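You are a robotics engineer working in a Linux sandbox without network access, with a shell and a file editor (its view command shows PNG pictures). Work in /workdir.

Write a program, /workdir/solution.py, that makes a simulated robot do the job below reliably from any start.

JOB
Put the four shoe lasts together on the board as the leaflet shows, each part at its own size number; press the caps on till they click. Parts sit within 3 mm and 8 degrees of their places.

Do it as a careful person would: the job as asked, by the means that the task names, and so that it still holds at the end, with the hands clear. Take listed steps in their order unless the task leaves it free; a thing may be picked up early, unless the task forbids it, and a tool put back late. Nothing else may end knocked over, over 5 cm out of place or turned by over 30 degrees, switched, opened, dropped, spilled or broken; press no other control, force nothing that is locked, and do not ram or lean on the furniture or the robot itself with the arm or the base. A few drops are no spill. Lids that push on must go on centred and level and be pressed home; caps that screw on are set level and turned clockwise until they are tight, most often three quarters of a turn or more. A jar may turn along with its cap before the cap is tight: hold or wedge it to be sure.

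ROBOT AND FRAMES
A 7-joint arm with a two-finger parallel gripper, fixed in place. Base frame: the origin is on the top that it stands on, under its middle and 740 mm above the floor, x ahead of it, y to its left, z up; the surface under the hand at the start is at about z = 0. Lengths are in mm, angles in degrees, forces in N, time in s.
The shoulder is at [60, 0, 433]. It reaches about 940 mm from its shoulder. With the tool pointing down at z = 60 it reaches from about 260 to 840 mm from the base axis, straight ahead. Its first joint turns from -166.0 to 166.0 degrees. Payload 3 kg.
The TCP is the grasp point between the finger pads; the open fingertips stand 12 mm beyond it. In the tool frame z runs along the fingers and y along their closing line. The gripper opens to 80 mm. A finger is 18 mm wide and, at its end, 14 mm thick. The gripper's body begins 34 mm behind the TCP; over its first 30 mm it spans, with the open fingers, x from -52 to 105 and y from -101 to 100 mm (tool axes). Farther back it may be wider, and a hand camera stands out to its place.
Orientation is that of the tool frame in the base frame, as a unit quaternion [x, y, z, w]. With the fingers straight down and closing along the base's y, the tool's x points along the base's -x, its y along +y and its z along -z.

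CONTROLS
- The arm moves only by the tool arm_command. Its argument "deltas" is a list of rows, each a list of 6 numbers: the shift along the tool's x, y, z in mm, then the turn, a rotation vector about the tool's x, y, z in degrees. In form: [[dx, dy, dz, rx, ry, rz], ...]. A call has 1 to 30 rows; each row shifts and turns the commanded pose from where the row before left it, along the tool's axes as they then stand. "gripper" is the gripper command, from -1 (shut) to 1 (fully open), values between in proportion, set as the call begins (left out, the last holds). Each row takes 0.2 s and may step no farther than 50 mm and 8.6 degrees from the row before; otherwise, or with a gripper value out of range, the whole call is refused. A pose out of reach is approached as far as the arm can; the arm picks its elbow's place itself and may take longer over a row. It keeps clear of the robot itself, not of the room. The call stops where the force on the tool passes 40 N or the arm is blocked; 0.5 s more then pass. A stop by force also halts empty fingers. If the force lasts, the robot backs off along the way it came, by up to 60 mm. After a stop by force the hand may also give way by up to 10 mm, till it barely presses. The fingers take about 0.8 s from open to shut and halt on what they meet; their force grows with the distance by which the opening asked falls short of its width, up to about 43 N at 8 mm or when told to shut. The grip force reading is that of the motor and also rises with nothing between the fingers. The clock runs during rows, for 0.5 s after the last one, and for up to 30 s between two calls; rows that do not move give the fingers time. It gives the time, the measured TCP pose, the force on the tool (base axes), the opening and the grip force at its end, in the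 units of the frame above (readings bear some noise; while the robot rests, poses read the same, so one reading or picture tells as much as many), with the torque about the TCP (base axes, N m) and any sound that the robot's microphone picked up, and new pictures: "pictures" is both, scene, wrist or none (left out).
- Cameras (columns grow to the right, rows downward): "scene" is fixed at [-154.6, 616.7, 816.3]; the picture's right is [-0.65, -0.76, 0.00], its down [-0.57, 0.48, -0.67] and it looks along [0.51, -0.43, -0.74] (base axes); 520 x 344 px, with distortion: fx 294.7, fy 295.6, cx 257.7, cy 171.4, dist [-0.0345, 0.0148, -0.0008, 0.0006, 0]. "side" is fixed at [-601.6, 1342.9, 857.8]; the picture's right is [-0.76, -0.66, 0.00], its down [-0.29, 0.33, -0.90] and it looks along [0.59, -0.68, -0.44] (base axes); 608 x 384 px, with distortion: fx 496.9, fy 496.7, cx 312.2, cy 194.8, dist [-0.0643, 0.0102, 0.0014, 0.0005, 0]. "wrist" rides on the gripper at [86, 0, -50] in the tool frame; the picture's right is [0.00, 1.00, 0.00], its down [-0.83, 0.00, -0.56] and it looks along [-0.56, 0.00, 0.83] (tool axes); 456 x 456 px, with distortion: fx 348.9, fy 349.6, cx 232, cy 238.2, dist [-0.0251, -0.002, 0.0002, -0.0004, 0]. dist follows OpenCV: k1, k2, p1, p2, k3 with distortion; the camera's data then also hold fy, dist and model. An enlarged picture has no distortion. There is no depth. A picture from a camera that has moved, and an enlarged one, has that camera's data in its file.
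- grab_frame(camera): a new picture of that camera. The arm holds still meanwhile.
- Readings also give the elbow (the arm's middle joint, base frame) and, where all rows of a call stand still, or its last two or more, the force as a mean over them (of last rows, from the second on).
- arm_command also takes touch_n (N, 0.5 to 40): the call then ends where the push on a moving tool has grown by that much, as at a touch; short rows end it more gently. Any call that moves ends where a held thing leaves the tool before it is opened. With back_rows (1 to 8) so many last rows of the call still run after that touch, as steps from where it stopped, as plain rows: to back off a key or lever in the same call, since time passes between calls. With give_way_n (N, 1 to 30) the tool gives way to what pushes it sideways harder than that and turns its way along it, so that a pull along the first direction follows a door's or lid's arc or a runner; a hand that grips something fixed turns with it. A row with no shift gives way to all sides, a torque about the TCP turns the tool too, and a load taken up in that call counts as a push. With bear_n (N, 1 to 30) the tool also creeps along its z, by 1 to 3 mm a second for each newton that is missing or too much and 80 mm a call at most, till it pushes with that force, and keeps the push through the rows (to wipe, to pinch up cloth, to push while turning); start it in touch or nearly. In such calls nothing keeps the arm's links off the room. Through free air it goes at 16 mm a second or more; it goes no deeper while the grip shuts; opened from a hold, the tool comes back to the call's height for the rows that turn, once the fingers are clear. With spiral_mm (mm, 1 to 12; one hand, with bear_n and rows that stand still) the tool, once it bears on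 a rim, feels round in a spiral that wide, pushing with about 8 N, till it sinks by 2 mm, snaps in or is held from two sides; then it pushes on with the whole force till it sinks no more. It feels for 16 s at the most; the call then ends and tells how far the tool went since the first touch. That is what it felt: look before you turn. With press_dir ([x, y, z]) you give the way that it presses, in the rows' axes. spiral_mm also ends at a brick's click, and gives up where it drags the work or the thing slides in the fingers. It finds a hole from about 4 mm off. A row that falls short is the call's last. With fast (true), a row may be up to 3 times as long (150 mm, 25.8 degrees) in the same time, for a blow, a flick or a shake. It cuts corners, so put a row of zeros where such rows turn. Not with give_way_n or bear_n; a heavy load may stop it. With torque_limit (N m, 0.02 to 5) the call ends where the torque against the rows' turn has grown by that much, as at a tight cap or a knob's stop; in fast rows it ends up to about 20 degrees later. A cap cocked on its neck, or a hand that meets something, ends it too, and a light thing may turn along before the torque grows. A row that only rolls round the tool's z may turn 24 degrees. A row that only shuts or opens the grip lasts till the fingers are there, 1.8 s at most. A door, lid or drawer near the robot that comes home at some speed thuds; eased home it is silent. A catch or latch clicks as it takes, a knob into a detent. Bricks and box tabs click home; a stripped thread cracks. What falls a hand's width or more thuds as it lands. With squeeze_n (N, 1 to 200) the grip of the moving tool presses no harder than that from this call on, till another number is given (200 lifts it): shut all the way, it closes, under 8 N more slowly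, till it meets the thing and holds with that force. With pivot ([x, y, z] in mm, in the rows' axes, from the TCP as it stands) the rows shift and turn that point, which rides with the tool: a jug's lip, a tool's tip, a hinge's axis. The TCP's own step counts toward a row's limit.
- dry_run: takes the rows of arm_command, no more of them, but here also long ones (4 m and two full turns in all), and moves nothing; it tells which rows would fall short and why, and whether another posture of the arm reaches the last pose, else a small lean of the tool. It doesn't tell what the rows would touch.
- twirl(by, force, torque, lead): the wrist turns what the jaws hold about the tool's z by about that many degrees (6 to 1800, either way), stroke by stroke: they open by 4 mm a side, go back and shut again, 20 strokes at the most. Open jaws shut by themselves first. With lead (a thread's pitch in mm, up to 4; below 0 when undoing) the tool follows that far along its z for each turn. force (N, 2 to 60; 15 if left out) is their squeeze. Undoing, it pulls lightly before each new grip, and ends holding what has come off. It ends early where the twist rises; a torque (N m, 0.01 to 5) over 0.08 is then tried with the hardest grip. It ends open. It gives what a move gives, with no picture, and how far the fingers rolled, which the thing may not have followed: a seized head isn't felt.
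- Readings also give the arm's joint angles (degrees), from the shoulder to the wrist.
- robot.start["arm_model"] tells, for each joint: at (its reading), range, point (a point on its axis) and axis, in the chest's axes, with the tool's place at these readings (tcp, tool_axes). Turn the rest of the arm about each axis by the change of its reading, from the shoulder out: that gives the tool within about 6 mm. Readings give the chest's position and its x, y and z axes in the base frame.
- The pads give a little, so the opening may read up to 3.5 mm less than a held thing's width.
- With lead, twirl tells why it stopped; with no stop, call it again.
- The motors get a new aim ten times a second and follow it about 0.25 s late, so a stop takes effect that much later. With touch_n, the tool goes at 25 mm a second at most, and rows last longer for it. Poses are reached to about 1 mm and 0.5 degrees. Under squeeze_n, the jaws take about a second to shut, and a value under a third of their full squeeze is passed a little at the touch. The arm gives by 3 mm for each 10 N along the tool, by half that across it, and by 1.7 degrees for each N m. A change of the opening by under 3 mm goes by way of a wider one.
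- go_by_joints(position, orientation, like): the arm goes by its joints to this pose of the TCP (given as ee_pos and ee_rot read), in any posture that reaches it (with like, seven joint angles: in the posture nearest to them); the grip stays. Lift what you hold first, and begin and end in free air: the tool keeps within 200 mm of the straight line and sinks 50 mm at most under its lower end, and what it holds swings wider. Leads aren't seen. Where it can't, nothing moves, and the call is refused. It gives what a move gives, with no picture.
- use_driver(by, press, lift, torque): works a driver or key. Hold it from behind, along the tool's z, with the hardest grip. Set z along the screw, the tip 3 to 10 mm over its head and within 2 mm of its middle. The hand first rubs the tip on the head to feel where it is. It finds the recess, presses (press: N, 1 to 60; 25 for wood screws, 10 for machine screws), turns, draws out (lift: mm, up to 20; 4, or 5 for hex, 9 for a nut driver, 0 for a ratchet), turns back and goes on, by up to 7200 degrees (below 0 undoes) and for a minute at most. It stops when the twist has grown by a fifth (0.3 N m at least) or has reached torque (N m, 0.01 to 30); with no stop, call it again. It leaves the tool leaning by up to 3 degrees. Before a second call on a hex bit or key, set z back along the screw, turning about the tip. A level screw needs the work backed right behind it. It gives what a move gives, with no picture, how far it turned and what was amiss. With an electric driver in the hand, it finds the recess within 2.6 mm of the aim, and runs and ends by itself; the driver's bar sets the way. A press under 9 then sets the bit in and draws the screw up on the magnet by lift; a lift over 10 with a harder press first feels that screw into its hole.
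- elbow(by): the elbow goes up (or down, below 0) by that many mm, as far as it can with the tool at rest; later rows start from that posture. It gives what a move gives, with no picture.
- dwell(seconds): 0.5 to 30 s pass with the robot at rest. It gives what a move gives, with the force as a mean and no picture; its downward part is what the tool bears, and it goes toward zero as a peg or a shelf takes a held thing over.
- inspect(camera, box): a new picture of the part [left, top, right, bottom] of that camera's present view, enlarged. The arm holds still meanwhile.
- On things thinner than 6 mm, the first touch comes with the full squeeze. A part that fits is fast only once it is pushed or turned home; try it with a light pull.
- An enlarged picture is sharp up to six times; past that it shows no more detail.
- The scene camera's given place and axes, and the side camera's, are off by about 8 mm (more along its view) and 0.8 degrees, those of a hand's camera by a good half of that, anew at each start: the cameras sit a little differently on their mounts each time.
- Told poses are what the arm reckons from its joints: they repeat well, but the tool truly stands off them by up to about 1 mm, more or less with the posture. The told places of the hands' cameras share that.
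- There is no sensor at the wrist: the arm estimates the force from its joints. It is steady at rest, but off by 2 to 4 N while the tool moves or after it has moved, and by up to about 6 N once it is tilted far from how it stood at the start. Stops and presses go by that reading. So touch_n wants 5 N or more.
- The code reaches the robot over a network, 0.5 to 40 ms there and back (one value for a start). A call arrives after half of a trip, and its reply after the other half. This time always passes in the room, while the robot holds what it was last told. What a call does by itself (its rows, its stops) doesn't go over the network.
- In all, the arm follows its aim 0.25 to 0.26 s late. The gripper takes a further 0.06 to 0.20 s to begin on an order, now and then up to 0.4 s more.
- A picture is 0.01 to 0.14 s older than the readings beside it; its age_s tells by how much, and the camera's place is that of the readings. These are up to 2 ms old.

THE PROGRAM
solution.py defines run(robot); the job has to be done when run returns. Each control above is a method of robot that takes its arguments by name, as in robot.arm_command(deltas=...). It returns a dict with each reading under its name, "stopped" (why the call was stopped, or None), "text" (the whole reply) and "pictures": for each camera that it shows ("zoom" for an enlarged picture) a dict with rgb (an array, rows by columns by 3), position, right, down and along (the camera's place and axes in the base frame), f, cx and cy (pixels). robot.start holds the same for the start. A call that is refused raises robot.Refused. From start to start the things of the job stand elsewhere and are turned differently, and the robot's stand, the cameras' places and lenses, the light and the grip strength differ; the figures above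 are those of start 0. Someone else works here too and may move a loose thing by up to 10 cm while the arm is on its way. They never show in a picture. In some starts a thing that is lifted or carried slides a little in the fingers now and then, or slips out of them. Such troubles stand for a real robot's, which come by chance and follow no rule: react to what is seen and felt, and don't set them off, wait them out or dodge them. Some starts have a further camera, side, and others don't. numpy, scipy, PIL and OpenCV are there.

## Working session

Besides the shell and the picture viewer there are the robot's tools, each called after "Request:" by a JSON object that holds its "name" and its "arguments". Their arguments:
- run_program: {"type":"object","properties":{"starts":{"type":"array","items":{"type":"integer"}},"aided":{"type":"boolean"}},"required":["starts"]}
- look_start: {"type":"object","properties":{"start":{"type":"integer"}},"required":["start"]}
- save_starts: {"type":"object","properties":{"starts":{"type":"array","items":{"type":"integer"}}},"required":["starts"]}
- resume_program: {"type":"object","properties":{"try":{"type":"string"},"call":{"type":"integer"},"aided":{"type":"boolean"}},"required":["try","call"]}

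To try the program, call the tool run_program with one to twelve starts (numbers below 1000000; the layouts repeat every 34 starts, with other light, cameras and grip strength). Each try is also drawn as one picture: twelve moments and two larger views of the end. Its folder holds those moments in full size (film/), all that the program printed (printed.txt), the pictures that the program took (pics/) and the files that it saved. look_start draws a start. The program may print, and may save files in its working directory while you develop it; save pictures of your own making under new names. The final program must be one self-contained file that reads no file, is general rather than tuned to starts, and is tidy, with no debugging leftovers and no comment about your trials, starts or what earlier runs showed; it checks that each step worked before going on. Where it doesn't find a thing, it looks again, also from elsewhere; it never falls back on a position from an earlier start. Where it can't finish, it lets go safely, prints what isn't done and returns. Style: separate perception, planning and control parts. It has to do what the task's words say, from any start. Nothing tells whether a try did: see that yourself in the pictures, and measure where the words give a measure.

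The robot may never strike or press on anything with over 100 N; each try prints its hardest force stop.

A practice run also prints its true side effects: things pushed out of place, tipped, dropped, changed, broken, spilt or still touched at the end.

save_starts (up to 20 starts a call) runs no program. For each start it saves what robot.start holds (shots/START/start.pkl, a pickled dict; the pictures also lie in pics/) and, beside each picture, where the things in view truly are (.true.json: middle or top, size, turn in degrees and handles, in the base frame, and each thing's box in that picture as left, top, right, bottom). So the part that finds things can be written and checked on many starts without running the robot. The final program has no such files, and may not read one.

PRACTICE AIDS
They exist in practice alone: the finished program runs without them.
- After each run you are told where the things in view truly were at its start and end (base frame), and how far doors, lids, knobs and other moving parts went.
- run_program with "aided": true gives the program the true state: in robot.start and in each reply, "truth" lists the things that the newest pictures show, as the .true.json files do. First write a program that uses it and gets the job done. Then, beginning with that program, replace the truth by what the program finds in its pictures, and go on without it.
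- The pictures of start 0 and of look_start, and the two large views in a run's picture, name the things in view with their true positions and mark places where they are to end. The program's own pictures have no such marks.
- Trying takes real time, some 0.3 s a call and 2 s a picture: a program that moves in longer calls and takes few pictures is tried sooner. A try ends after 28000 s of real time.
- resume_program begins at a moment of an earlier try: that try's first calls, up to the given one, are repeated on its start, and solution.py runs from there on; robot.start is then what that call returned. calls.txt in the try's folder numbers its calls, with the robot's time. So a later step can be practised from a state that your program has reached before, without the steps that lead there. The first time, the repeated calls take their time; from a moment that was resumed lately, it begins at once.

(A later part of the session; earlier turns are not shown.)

```bash
cd /workdir && ls runs | tail -14 && cat dev/lg.sh dev/q.sh && grep -n -i "force\b" runs/030_start214/calls.txt | grep -i "stop" | head; grep -n "TROUBLE" runs/030_start214/*.txt | head
```

```text
029_start64
029_start98
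030_start204
030_start205
030_start206
030_start207
030_start208
030_start209
030_start210
030_start211
030_start212
030_start213
030_start214
030_start215
# usage: lg.sh RUN from to   (condensed log with view numbers)
awk '/^  \[view/{v=$2; next} /^  \[/{next} /^  follow/{next} /^ relax/{next} {print v":"$0}' runs/$1/log.txt | sed 's/np.float64//g; s/array//g; s/  */ /g' | sed -n "$2,$3p" | cut -c1-170
sh dev/lg.sh $1 1 2000 | grep -v "entry\|seated\|down \[\| board\|confirm\| width\|at grasp\|in hand\|hover\|seat \|pressed\|joints allow\|^[0-9]*:ches\|as much as was\|^[0-9]*:search.*False \[.*\]$" | cut -c1-170
runs/030_start214/log.txt:49:TROUBLE heel 23: the arm stopped: the held thing left the tool; the commanded pose is now the measured one
runs/030_start214/log.txt:67:TROUBLE heel 25: the arm stopped: stopped in row 5: the held thing left the tool; the commanded pose is now the measured one
runs/030_start214/log.txt:250:TROUBLE forepart 27: the arm stopped: stopped in row 10: the held thing left the tool; the commanded pose is now the measured one
```

View /workdir/runs/030_start211/film.png

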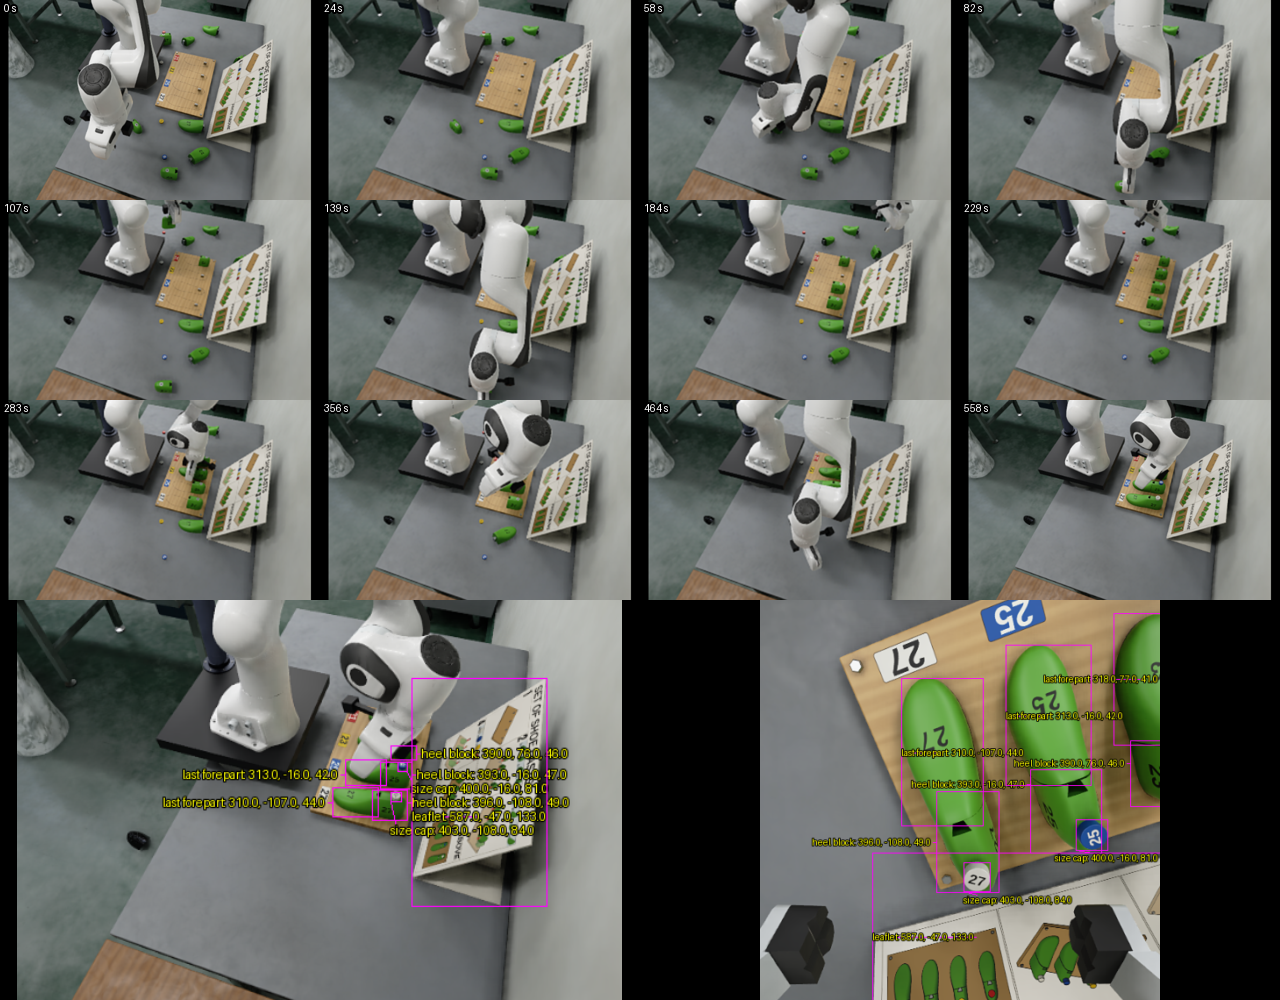

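```bash
cd /workdir && grep -n -i "stop" runs/030_start214/log.txt | cut -c1-220 | head -40; echo; sh dev/q.sh 030_start214 | head -80
```

```text
49:TROUBLE heel 23: the arm stopped: the held thing left the tool; the commanded pose is now the measured one
66: STOP [ -44.    9.   -2.  168.    7.    4. -154.] [276.1, -239.9, 147.1] [0.1, -0.3, -0.4] 0.00 stopped in row 5: the held thing left the tool; the commanded pose is 
67:TROUBLE heel 25: the arm stopped: stopped in row 5: the held thing left the tool; the commanded pose is now the measured one
107: STOP [ -5.  33.  13. 154.  47.  -9. -41.] [397.4, -7.7, 59.3] [0.8, 0.3, 0.8] 38.90 stopped in row 2: the force on the tool changed by as much as was aske
126: STOP [ 29.  35.   7. 149.  40.  -5.  -5.] [389.4, 175.5, 47.7] [-0.2, 0.7, 0.1] 38.60 stopped in row 2: the force on the tool changed by as much as was aske
191: STOP [ 53.  43. -30. 150. -66. -22. -85.] [338.2, 176.1, 41.7] [0.9, 0.3, 0.3] 47.80 stopped in row 2: the force on the tool changed by as much as was aske
214: STOP [  -7.   37.    8.  146. -125.    5.  -56.] [336.9, 84.0, 43.8] [-0.1, 0.4, -2.2] 50.10 stopped in row 2: the force on the tool changed by as much as was aske
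232: STOP [ -4.  49. -23. 129. 102.  15.  10.] [396.0, -289.3, 22.8] [0.4, 1.1, -1.9] 57.10 stopped in row 2: the force on the tool changed by as much as was aske
249: STOP [ -57.   16.   24.  159.  -49.    9. -102.] [383.7, -130.3, 137.9] [0.4, 0.2, 1.4] 0.00 stopped in row 10: the held thing left the tool; the commanded pose is
250:TROUBLE forepart 27: the arm stopped: stopped in row 10: the held thing left the tool; the commanded pose is now the measured one
277: STOP [ -39.   37.   17.  149. -123.   12.  -82.] [336.1, -7.4, 45.7] [1.9, 0.1, -1.7] 52.40 stopped in row 2: the force on the tool changed by as much as was aske
336: STOP [ 14.  26.   3. 160.  12.  -8.   5.] [401.3, 83.2, 90.0] [0.1, 0.0, -0.9] 19.20 stopped in row 2: the force on the tool passed its limit at 40 N (the 

9:mount [-2.72 -4.62 5.41 0.12 0.23 -0.51] 3032 10 [360.1 129.61] -179.93
9:missing []
9:take heel 21 [ 398.06 -327.99 -0. ] tilt 0.00 cost 0.00 lean 0.00 t 56.90
15:take heel 23 [306.12 510.49 -0. ] tilt 0.00 cost 0.00 lean 0.00 t 85.10
17: SWING [ 20.8 47.5 44. 112.4 -50.5 41.5 28.2] [ 42.59 39.48 22.01 114.52 -25.26 36.69 12.35] [ 20.9 47.5 43.9 112.3 -50.4 41.6 28. ] the held thing left the tool; the 
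17:TROUBLE heel 23: the arm stopped: the held thing left the tool; the commanded pose is now the measured one
22: identify heel 23 [0.95 0.83 0.6 0.45 0.44 0.46 0.43] 1.21 [303.58 505.74 0.03]
22:take heel 25 [ 282.2 -271.25 0. ] tilt 0.00 cost 0.00 lean 0.00 t 124.50
24: STOP [ -44. 9. -2. 168. 7. 4. -154.] [276.1, -239.9, 147.1] [0.1, -0.3, -0.4] 0.00 stopped in row 5: the held thing left the tool; the commanded pose is 
24:TROUBLE heel 25: the arm stopped: stopped in row 5: the held thing left the tool; the commanded pose is now the measured one
29: identify heel 25 [0.76 0.96 0.68 0.51 0.44 0.41 0.48] 89.71 [ 302.07 -294.01 -0.48]
29:take heel 25 [ 302.07 -294.01 -0.48] tilt 89.71 cost 3.59 lean 50.00 t 162.00
32: set down heel 25 [ 353.9 -367.78 0.02] -138.00 tilt 4.42 lean 35.00
36: identify heel 25 [0.7 0.97 0.76 0.56 0.47 0.47 0.38] 0.39 [ 354.15 -369.94 -0.49]
36:take heel 27 [231.87 435.67 -0. ] tilt 0.00 cost 0.00 lean 0.00 t 212.50
42:take heel 23 [303.68 506.23 -0. ] tilt 0.00 cost 0.00 lean 0.00 t 240.10
48:take heel 25 [ 354.03 -369.79 -0. ] tilt 0.00 cost 0.70 lean 0.00 t 263.50
54:take forepart 21 [442.53 419.62 -0. ] tilt 0.00 cost 0.00 lean 0.00 t 287.20
63:take forepart 23 [ 460.37 -217.74 0. ] tilt 0.00 cost 0.00 lean 0.00 t 314.10
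72:take forepart 25 [574.76 486.76 -0. ] tilt 0.00 cost 0.00 lean 0.00 t 342.00
81:take forepart 27 [ 428.63 -110.12 0. ] tilt 0.00 cost 3.14 lean 10.00 t 377.60
84: set down forepart 27 [ 372.59 -316.7 4.09] 50.05 tilt 3.36 lean 8.00
88: identify forepart 27 [0.98] 0.60 [ 374.62 -318.96 0.2 ]
88:take forepart 27 [ 374.58 -318.74 0. ] tilt 0.00 cost 0.00 lean 0.00 t 421.20
90: STOP [ -57. 16. 24. 159. -49. 9. -102.] [383.7, -130.3, 137.9] [0.4, 0.2, 1.4] 0.00 stopped in row 10: the held thing left the tool; the commanded pose is
90:TROUBLE forepart 27: the arm stopped: stopped in row 10: the held thing left the tool; the commanded pose is now the measured one
95: identify forepart 27 [0.98] 0.52 [ 396.2 -235.9 -0.92]
95:take forepart 27 [ 395.93 -235.86 -0. ] tilt 0.00 cost 0.00 lean 0.00 t 459.70
104:take cap 21 [179.65 592.36 -0. ] tilt 0.00 cost 0.00 lean 0.00 t 492.00
108:take cap 23 [ 256.42 -316.1 -0. ] tilt 0.00 cost 0.00 lean 0.00 t 518.20
112:take cap 25 [ 100.67 -210.47 -0. ] tilt 0.00 cost 0.00 lean 0.00 t 549.10
115: STOP [ 14. 26. 3. 160. 12. -8. 5.] [401.3, 83.2, 90.0] [0.1, 0.0, -0.9] 19.20 stopped in row 2: the force on the tool passed its limit at 40 N (the 
116:take cap 27 [547.16 383.37 0. ] tilt 0.00 cost 0.00 lean 0.00 t 581.60
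124:PEAK MB 292 cpu 41.42
```

```bash
cd /workdir && sed -n 1,300p dev/m3_ctrl.py
```

```text
# ======================================================================================================================
# Control
# ======================================================================================================================

IN_HAND = np.array([3.0, 0.5, 3.0, 0.7, 6.0, 0.7])
SURVEY_HEIGHT, CARRY_HEIGHT = 460.0, 105.0
EMPTY = 8.0
ROWS = 30
OUT_OF_REACH = "out of reach"


class Trouble(Exception):
    """A step did not work."""


def grip_command(opening):
    return 2 * min(opening, OPEN) / OPEN - 1


class Arm:
    """Moves, grips and looks. Keeps track of the commanded pose, since the robot takes steps relative to it."""

    def __init__(self, robot):
        self.robot = robot
        self.mount_error, self.gains = np.zeros(6), np.ones(3)
        self._read(robot.start)
        self.aim = self.pose

    def _read(self, reply):
        self.reply = reply
        self.pose = pose(reply["ee_pos"], Rotation.from_quat(reply["ee_rot"]).as_matrix())
        self.opening, self.joints = reply["width"], np.array(reply["joint angles"])
        self.heard = " ".join(row for row in reply["text"].splitlines() if row.startswith("heard"))

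    def _rows(self, way):
        return [difference(one, other).tolist() for one, other in itertools.pairwise([self.aim] + way)]

    def reaches(self, way):
        """Ask the robot, in as many rows as it takes at once, since long rows may jump to another posture."""
        count = max(1, ROWS // len(way))
        steps = [step for ends in itertools.pairwise([self.aim] + way) for step in line(*ends, count)]
        stride = int(np.ceil(len(steps) / ROWS))
        try:
            text = self.robot.dry_run(deltas=self._rows(steps[::-stride][::-1]))["text"]
        except self.robot.Refused:
            return False
        if "every row is in reach" not in text: log(" DRY", self.joints, len(way), way[-1][:3, 3], text[-230:])  #DEV
        return "every row is in reach" in text

    def take_posture(self, goal):
        """Go by the joints, in legs so short that the robot has no cause for a detour. Returns if it got there."""
        for joints in cut_up(self.joints, goal, 40):
            tool = tool_of(joints)
            q0, t0 = self.joints, self.reply["time"]  #DEV
            try:
                self._read(self.robot.go_by_joints(position=tool[:3, 3].tolist(), like=joints.tolist(),
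                                                   orientation=Rotation.from_matrix(tool[:3, :3]).as_quat().tolist()))
            except self.robot.Refused:
                log(" REFUSED", self.joints, joints, tool[:3, 3])  #DEV
                return False
            dev_swing(self, q0, t0, joints)  #DEV
            self.aim = self.pose if self.reply["stopped"] else tool
            if self.reply["stopped"]:
                raise Trouble(f"the arm stopped: {self.reply['stopped']}")
        return True

    def follow(self, way, **options):
        """Go through the poses and settle. Returns why the arm stopped on the way, or None."""
        steps = []
        for one, other in itertools.pairwise([self.aim] + way):
            step = difference(one, other)
            steps += line(one, other, int(max(np.linalg.norm(step[:3]) / 49, np.linalg.norm(step[3:]) / 8.5)) + 1)
        steps.append(steps[-1])
        for first in range(0, len(steps), ROWS):
            part = steps[first:first + ROWS]
            self._read(self.robot.arm_command(deltas=self._rows(part), **options))
            self.aim = part[-1]
            if self.reply["stopped"] or OUT_OF_REACH in self.reply["text"]:
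                self.aim = self.pose
                log(" STOP", self.joints.round(), self.reply["ee_pos"], self.reply["contact_force"], self.opening, (self.reply["stopped"] or self.reply["text"][-200:])[:70])  #DEV
                return self.reply["stopped"] or OUT_OF_REACH
        return None

    def move(self, way, **options):
        stop = self.follow(way, **options)
        if stop:
            raise Trouble(f"the arm stopped: {stop}")

    def withdraw(self, way):
        """Go as far along a way as the arm reaches."""
        stop = self.follow(way)
        if stop not in (None, OUT_OF_REACH):
            raise Trouble(f"the arm stopped: {stop}")

    def grip(self, opening):
        self._read(self.robot.arm_command(deltas=[[0.0] * 6] * 2, gripper=grip_command(opening)))

    def look(self):
        view = View(self.robot.grab_frame(camera="wrist")["pictures"]["wrist"], self.opening)
        view.calibrate(self.mount_error)
        view.balance(self.gains)
        self.aim = self.pose = view.tool
        keep(self, view)  #DEV
        return view


class Job:
    def __init__(self, robot):
        self.arm = Arm(robot)
        self.scene = None
        self.current, self.held, self.in_hand, self.way_back = None, None, None, []

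    # ---- Getting about -----------------------------------------------------------------------------------------------

    def surroundings(self):
        """The obstacles, the opening and the load for a move through free air."""
        load = (self.in_hand, self.held.shape.box) if self.held else None
        return Obstacles(self.scene, without=[self.held], margin=10.0), self.arm.opening, load

    def relax(self):
        """Undo the swing of elbow and wrist that the arm gathers in long moves and in tight places."""
        arm = self.arm
        for _ in range(2):
            if abs(arm.joints[2]) < 35 and abs(arm.joints[4]) < 50:
                return
            log(" relax", arm.joints, arm.pose[:3, 3])  #DEV
            goal = next(relaxed_postures(arm.joints, *self.surroundings()), None)
            if goal is None or not arm.take_posture(goal):
                roomy = around_shoulder(bearing_of(arm.pose), 360, max(arm.pose[2, 3], 200))
                way = next(free_swings(arm.joints, pose(roomy[:3, 3], arm.pose[:3, :3]), *self.surroundings()), None)
                log(" relax by way of", way and way[-1][:3, 3])  #DEV
                arm.withdraw(way or [arm.pose])

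    def can_follow(self, way):
        obstacles = Obstacles(self.scene, without=[self.held], margin=0.0)
        if not wrist_clears(self.arm.joints, way, obstacles): log(" WRIST no", way[-1][:3, 3], np.array([obstacles.wrist_room(q) for q in postures_along(self.arm.joints, way)]).round().astype(int))  #DEV
        return wrist_clears(self.arm.joints, way, obstacles) and self.arm.reaches(way)

    def swing_to(self, way):
        """Go to the first pose of a way if the arm can follow the rest from there. Returns whether it did."""
        self.relax()
        for swing in free_swings(self.arm.joints, way[0], *self.surroundings()):
            if self.can_follow(swing + way[1:]):
                self.arm.move(swing)
                return len(way) == 1 or self.can_follow(way[1:])
        return False

    def fold_to(self, way):
        """The same by the joints, for a way that needs a posture into which the arm doesn't swing by itself."""
        self.relax()
        goal = next(entry_postures(self.arm.joints, way, *self.surroundings()), None)
        log(" fold", self.arm.joints, goal, way[-1][:3, 3])  #DEV
        if goal is None or not self.arm.take_posture(goal) or not self.can_follow(way):
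            return False
        self.arm.move(way[:1])
        return self.can_follow(way[1:])

    def first_in_reach(self, options, way_of, most=8):
        """Go to the start of the way of the first option that the arm can follow. Returns that option, or None."""
        options, again = itertools.tee(options)
        for go_to, option in itertools.chain(zip([self.swing_to] * most, options), zip([self.fold_to] * 3, again)):
            if go_to(way_of(option)):
                return option
        return None

    def looks_at(self, point, distance, sides, leeway=40):
        """Pictures of a point from those of these sides that the camera can get to; side 0 is the robot's."""
        if self.arm.opening < OPEN - 5:
            self.arm.grip(OPEN)
        for side in sides:
            yaws = heading(point - SHOULDER) + side + np.array(sorted(range(-leeway, leeway + 1, 20), key=abs))
            tools = itertools.islice(viewpoints(point, distance, yaws, Obstacles(self.scene, margin=25.0)), 6)
            if any(self.swing_to([tool]) for tool in tools):
                yield self.arm.look()

    # ---- Finding things ----------------------------------------------------------------------------------------------

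    def survey(self):
        """Sweep the table from high up, find the board and the leaflet, and calibrate the camera on the board."""
        arm = self.arm
        arm.withdraw([shift(z=SURVEY_HEIGHT - arm.pose[2, 3]) @ arm.pose])
        side = 1 if arm.joints[0] < 0 else -1
        views = []
        for pitch, bearings in ((-20, np.linspace(-102, 102, 7)), (-5, np.linspace(85, -85, 6))):
            for bearing in side * bearings:
                tool = around_shoulder(bearing, 385, SURVEY_HEIGHT) @ pointing_down(0, pitch)
                arm.withdraw(next(swings(arm.pose, tool, (twist_of(arm.pose, -arm.joints[6]), 0))))
                views.append(arm.look())
            arm.gains = grey_gains(views)
            for view in views:
                view.balance(arm.gains)
            board = rough_board(views)
            if board is not None:
                break
        else:
            raise Trouble("the board was not found")
        board, arm.mount_error, _ = fit_board_and_mount(views, board, arm.mount_error)
        leaflet = find_leaflet(views, board)
        self.scene = Scene(board, leaflet, find_wall(views, leaflet))
        self.scene.find_parts(views, 0.55)
        middle = carry(board, [10.0, 0.0, 0.0])
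        front = heading(-board[:3, 0]) - heading(middle - SHOULDER)
        views += self.looks_at(middle, 310, front + np.array([0, 90, 180]), leeway=20)
        board, arm.mount_error, agreeing = fit_board_and_mount(views, board, arm.mount_error)
        log("mount", arm.mount_error, agreeing, len(views), board[:2, 3], heading(board[:, 0]))  #DEV
        if agreeing < 600:
            raise Trouble("the outlines on the board were not recognised")
        leaflet = find_leaflet(views, board)
        self.scene = Scene(board, leaflet, find_wall(views, leaflet))
        self.scene.find_parts(views, 0.55)
        self.scene.note_table(self.scene.known())
        self.scene.find_caps(views)
        log("missing", [str(t) for t in self.scene.missing()])  #DEV

    def search(self, thing):
        """Look for a missing thing, and examine from three sides whatever might be it."""
        places, thing.last_seen, examined = search_places(thing.last_seen), None, []
        thing.failures += 0.25
        for point, side in places:
            for view in self.looks_at(point, 380, [side], leeway=160):
                self.scene.update(view)
                leads = sorted(self.scene.leads(view, thing), key=lambda lead: np.linalg.norm(lead - point))
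                log("search", thing, point, thing.pose is not None, np.array(leads).ravel())  #DEV
                for lead in leads:
                    if thing.pose is None and sum(np.linalg.norm(lead - other) < 40 for other in examined) < 2:
                        sides = 30 * len(examined) + np.array([0, 110, -100, 180, 55, -50])
                        self.scene.identify([view, *itertools.islice(self.looks_at(lead, 290, sides), 3)], lead)
                        examined.append(lead)
            if thing.pose is not None:
                thing.placed = is_at_place(self.scene, thing)
                return
        thing.failures += ATTEMPTS / 2
        raise Trouble("it was not found")

    def confirm(self, thing, views=()):
        """Check that the thing is at its place, from further sides if these pictures leave a doubt."""
        scene, heel = self.scene, self.scene.thing(HEEL, thing.size)
        for view in itertools.chain(views, self.looks_at(thing.centre, 240, (0, 90, -90))):
            if thing is not heel:
                scene.follow(view, heel)
            thing.placed = scene.follow(view, thing) and is_at_place(scene, thing)
            log(" confirm", thing, thing.placed, difference(goal_of(scene, thing), thing.pose), np.linalg.norm(thing.centre - carry(goal_of(scene, thing), thing.shape.centre)))  #DEV
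            if thing.placed:
                return
        thing.lose(upset=True)
        raise Trouble("it does not sit at its place")

    # ---- Taking and letting go ---------------------------------------------------------------------------------------

    def reach_for(self, thing, fitting):
        """Go to the stand-off of the best grasp that the arm reaches. Returns that grasp, or None."""
        grasps = pick_plans(self.scene, thing, fitting)
        return self.first_in_reach(grasps, lambda grasp: approach(grasp.at(thing.pose))[::2])

    def check_before_taking(self, thing, grasp):
        """See from the stand-off that the thing still lies as it did, and that the way to it is free."""
        scene, planned, view = self.scene, thing.pose, self.arm.look()
        scene.update(view)
        if thing.pose is not None and thing.kind == CAP and not thing.upright:
            thing.pose = scene.right_way_round([view], thing, thing.pose)
        if thing.pose is None or np.abs(difference(planned, thing.pose)).max() > 12:
            raise Trouble("it is no longer where it was")
        match = scene.match([view], thing, thing.pose)
        log(" hover", difference(planned, thing.pose), match.support, match.in_sight, self.arm.joints)  #DEV
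        thing.tried.append(grasp.tool)
        if match.in_sight > 0.3 and match.support < (0.5 if thing.kind == CAP else 0.62):
            thing.lose(upset=True)
            raise Trouble("it does not lie as it seemed to")
        if approach_cost(grasp.at(thing.pose), grasp.opening, Obstacles(scene, without=[thing]), slack=4.5) == np.inf:
            raise Trouble("something is in the way")

    def check_before_closing(self, thing):
        """See that the thing lies between the open fingers. The view of a cap is often too flat to tell."""
        match = self.scene.match([self.arm.look()], thing, thing.pose, reaches=(4, 2, 1.5))
        log(" at grasp", difference(thing.pose, match.pose), match.support, match.in_sight)  #DEV
        if match.in_sight < 0.3:
            return
        if match.support > 0.3 and np.abs(difference(thing.pose, match.pose)).max() < (3 if thing.kind == CAP else 6):
            thing.pose = match.pose
        elif thing.kind != CAP and thing.failures < ATTEMPTS / 3:
            raise Trouble("it is not between the fingers")

    def take(self, thing, grasp):
        """From the stand-off, close the fingers on the thing and lift it."""
        arm, scene = self.arm, self.scene
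        log("take", thing, thing.pose[:3, 3], "tilt", tilt_of(thing.pose), "cost", grasp.cost, "lean", 180 - tilt_of(grasp.at(thing.pose)), "t", arm.reply["time"])  #DEV
        self.check_before_taking(thing, grasp)
        tool = grasp.at(thing.pose)
        way_out = lift(thing, tool, grasp.width, Obstacles(scene, without=[thing]))
        arm.grip(grasp.opening)
        arm.move([backed_off(tool), tool @ shift(z=-70)])
        arm.move([tool], touch_n=12)
        self.check_before_closing(thing)
        in_hand = inverse(grasp.tool)
        in_hand[[0, 2], 3] = (inverse(arm.pose) @ thing.pose)[[0, 2], 3]
        arm.grip(0.0)
        log(" width", arm.opening, grasp.width, arm.reply["gripper_force"])  #DEV
        if arm.opening < EMPTY or abs(arm.opening - grasp.width) > 12:
```

```bash
cd /workdir && for r in 030_start204 030_start207; do echo == $r; sh dev/lg.sh $r 1 400 | grep -n -B6 -A12 "not between" | cut -c1-190; done; sh dev/lg.sh 030_start207 1 600 | grep -B14 -A12 "has shifted" | cut -c1-190
```

```text
== 030_start204
11-14: seated [ 0.7 0.04 0.65 0.21 -0.05 -0.2 ] [-3.3, -3.8, 7.4]
12-14: down [ 1.41 -0.12 0.88 -0.22 -0.13 -0.09] [-5.1, -2.1, 7.5]
13-15: confirm heel 21 True [-1.48 0.49 -0. 0. 0. 0.06] 1.55
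14-15:take heel 23 [ 71.04 433.89 -0. ] tilt 0.00 cost 0.00 lean 0.00 t 71.40
15-16: hover [-0.65 -0.13 0. 0. -0. -0.88] 0.97 0.86 [106.6 23.8 -15.4 142.6 23.3 15.3 10.7]
16-17: at grasp [0. 0. 0. 0. 0. 0.] 0.00 0.73
17:17:TROUBLE heel 23: it is not between the fingers
18-18:take heel 25 [ 334.02 -372.39 0. ] tilt 0.00 cost 0.00 lean 0.00 t 87.00
19-19: hover [-0.18 -1.65 0. -0. -0. -0.2 ] 0.96 0.92 [ 12.7 45.3 -59.3 139.7 73.4 39.4 72.5]
20-20: at grasp [ 0.26 -0.28 0. 0. -0. 0.8 ] 0.81 0.72
21-20: width 40.00 41.48 38.60
22-21: in hand [ 0.18 0.28 1.28 0.06 -0.31 0.17] 0.98 0.32 40.00
23-22: in hand [ 0.27 0.12 0.52 -0.05 -0.4 0.1 ] 0.99 0.44 40.00
24-22: board [-0.56 1.66 0. 0. 0. -0. ] [ -3.6 29.6 -5.4 149.8 -85.8 -2.7 77.8]
25-23: in hand [ 0.33 0.02 0.38 -0.04 -0.09 0.01] 0.99 0.56 40.00
26-23: seated [ 0.5 0.33 0.37 0.08 -0.16 0.22] [0.2, -2.5, -0.3]
27-23: down [ 1.16 -0.2 0.21 0.3 -0.12 -0.34] [1.7, -2.6, 3.1]
28-24: confirm heel 25 True [-0.11 1.08 -0. 0. 0. 0.22] 0.96
29-24:take heel 27 [436.16 330.77 -0. ] tilt 0.00 cost 0.00 lean 0.00 t 116.30
== 030_start207
12-14: seated [ 0.78 -0.19 0.31 -0.09 -0.3 -0.32] [-1.7, 1.2, 0.5]
13-14: down [-0.26 0.42 0.2 -0.09 -0.35 -0.3 ] [-2.6, 2.3, -0.8]
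14-15: confirm heel 21 True [-0.1 0.4 -0. -0. 0. 0.56] 0.16
15-15:take heel 23 [247.08 196.25 -0. ] tilt 0.00 cost 0.00 lean 0.00 t 80.90
16-16: hover [-0.32 0.08 -0. 0. 0. 0.61] 0.96 0.82 [ 59.7 10.9 -19.6 173.4 -44.6 -5.2 -67.2]
17-17: at grasp [0. 0. 0. 0. 0. 0.] 0.00 0.57
18:17:TROUBLE heel 23: it is not between the fingers
19-18:take heel 25 [ 97.83 -359.86 -0. ] tilt 0.00 cost 0.00 lean 0.00 t 93.10
20-19: hover [-0.45 0.15 -0. 0. 0. 0.13] 0.99 0.90 [-75.9 14.4 -2.3 159.3 4.7 6.4 -73.7]
21-20: at grasp [ 0.39 -0.13 -0. -0. 0. -0.03] 0.97 0.57
22-20: width 39.80 41.48 34.40
23-21: in hand [-0.47 -0.32 -0.58 -0.1 0.67 -0.11] 0.99 0.29 39.80
24-22: in hand [ 0.09 -0.05 0.14 -0.06 -0.31 0.02] 0.99 0.41 39.80
25-22: board [ 0.06 -0.14 0. 0. 0. -0. ] [-14.1 26.4 3. 167.3 7.2 -13.1 -18.4]
26-23: in hand [-0.24 -0.01 -0.12 -0.02 0.33 0.04] 0.94 0.51 39.80
27-23: seated [-0.3 -0.22 -0.11 -0.26 0.24 -0.03] [0.7, -0.4, 3.0]
28-23: down [-0.18 -0.17 0.12 0.17 -0.11 -0.04] [-0.6, -0.7, 4.4]
29-24: confirm heel 25 True [ 0.13 -0.11 -0. 0. 0. 0.59] 0.47
30-24:take heel 27 [239.28 416.34 -0. ] tilt 0.00 cost 0.00 lean 0.00 t 116.40
53: hover [-1.05 1.21 -0. 0. 0. -1.08] 0.95 0.93 [ -70.7 33.4 22.9 127.4 -31.2 24.7 -199. ]
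54: at grasp [-0.07 -0.04 -0. -0. -0. 0.06] 0.95 0.39
54: width 47.30 48.86 35.30
55: in hand [-0.06 0.48 -0.08 -0.02 -0.5 -0.3 ] 0.98 0.39 47.30
56: in hand [ 0.1 0.05 -0.03 -0.04 -0.15 -0.02] 0.96 0.39 47.30
60: in hand [ 0.05 -0.01 -0.02 -0.01 -0.06 0.02] 0.99 0.34 47.30
60: entry [ 0.04 -0.1 -0.11 -0.08 0.05 0.39] [-2.4, 2.0, 0.5] askew [ 0.5 -0.14 46.4 0. 0. -0.21]
60: down [-1.03 0.15 0.25 0.04 -0.02 -0.39] [-1.7, 1.0, 1.1]
61: confirm forepart 23 True [-0.96 -0.14 -0. 0. 0. 0.22] 0.95
61:take forepart 25 [ 52.57 300.18 -0. ] tilt 0.00 cost 0.00 lean 0.00 t 272.40
62: hover [-1.14 -0.59 -0. -0. 0. 0.66] 0.98 0.93 [ 96.6 12.6 -14.6 171.7 -37.6 -5.2 -140.8]
63: at grasp [ 0.06 0.12 -0. -0. -0. 0.23] 0.98 0.38
63: width 50.10 51.34 34.50
64: in hand [-2.96 0.42 9.57 -0.14 15.43 -0.24] 0.91 0.47 49.80
64:TROUBLE forepart 25: it has shifted in the fingers
65: in hand [ 0.16 0.09 -0.04 -0.16 0.36 -0.07] 0.95 0.47 49.80
65: set down forepart 25 [ 118.5 -391.26 0. ] 14.00 tilt 0.00 lean 15.78
65: STOP [ -66. 39. -8. 137. 80. 22. -166.] [137.5, -387.0, 27.9] [-1.6, 1.6, 0.7] 49.80 stopped in row 2: the force on the tool changed by as much as was aske
67:search forepart 25 [ 167.3 -380.31 28.4 ] False [ 159.11 -376.8 25. ]
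70: identify forepart 25 [0.98 0.61] 0.32 [ 118.29 -391.6 -2.4 ]
70:take forepart 27 [ 368.25 -286.9 -0. ] tilt 0.00 cost 0.00 lean 0.00 t 332.70
71: hover [-1.01 0.73 -0. 0. 0. -0.83] 0.95 0.93 [ -83.5 22.8 28.8 149.9 -48.1 14.8 -182.3]
72: at grasp [ 0.57 0.51 -0. -0. -0. -0.38] 0.95 0.30
72: width 52.40 53.81 35.30
73: in hand [ 0.08 0.56 -0.32 0.03 -0.7 -0.33] 0.96 0.31 52.40
74: in hand [ 0.04 0.07 -0.05 0.01 -0.14 -0.03] 1.00 0.31 52.40
78: in hand [ 0.08 -0. -0.03 0.01 -0.12 0.02] 0.99 0.28 52.40
```

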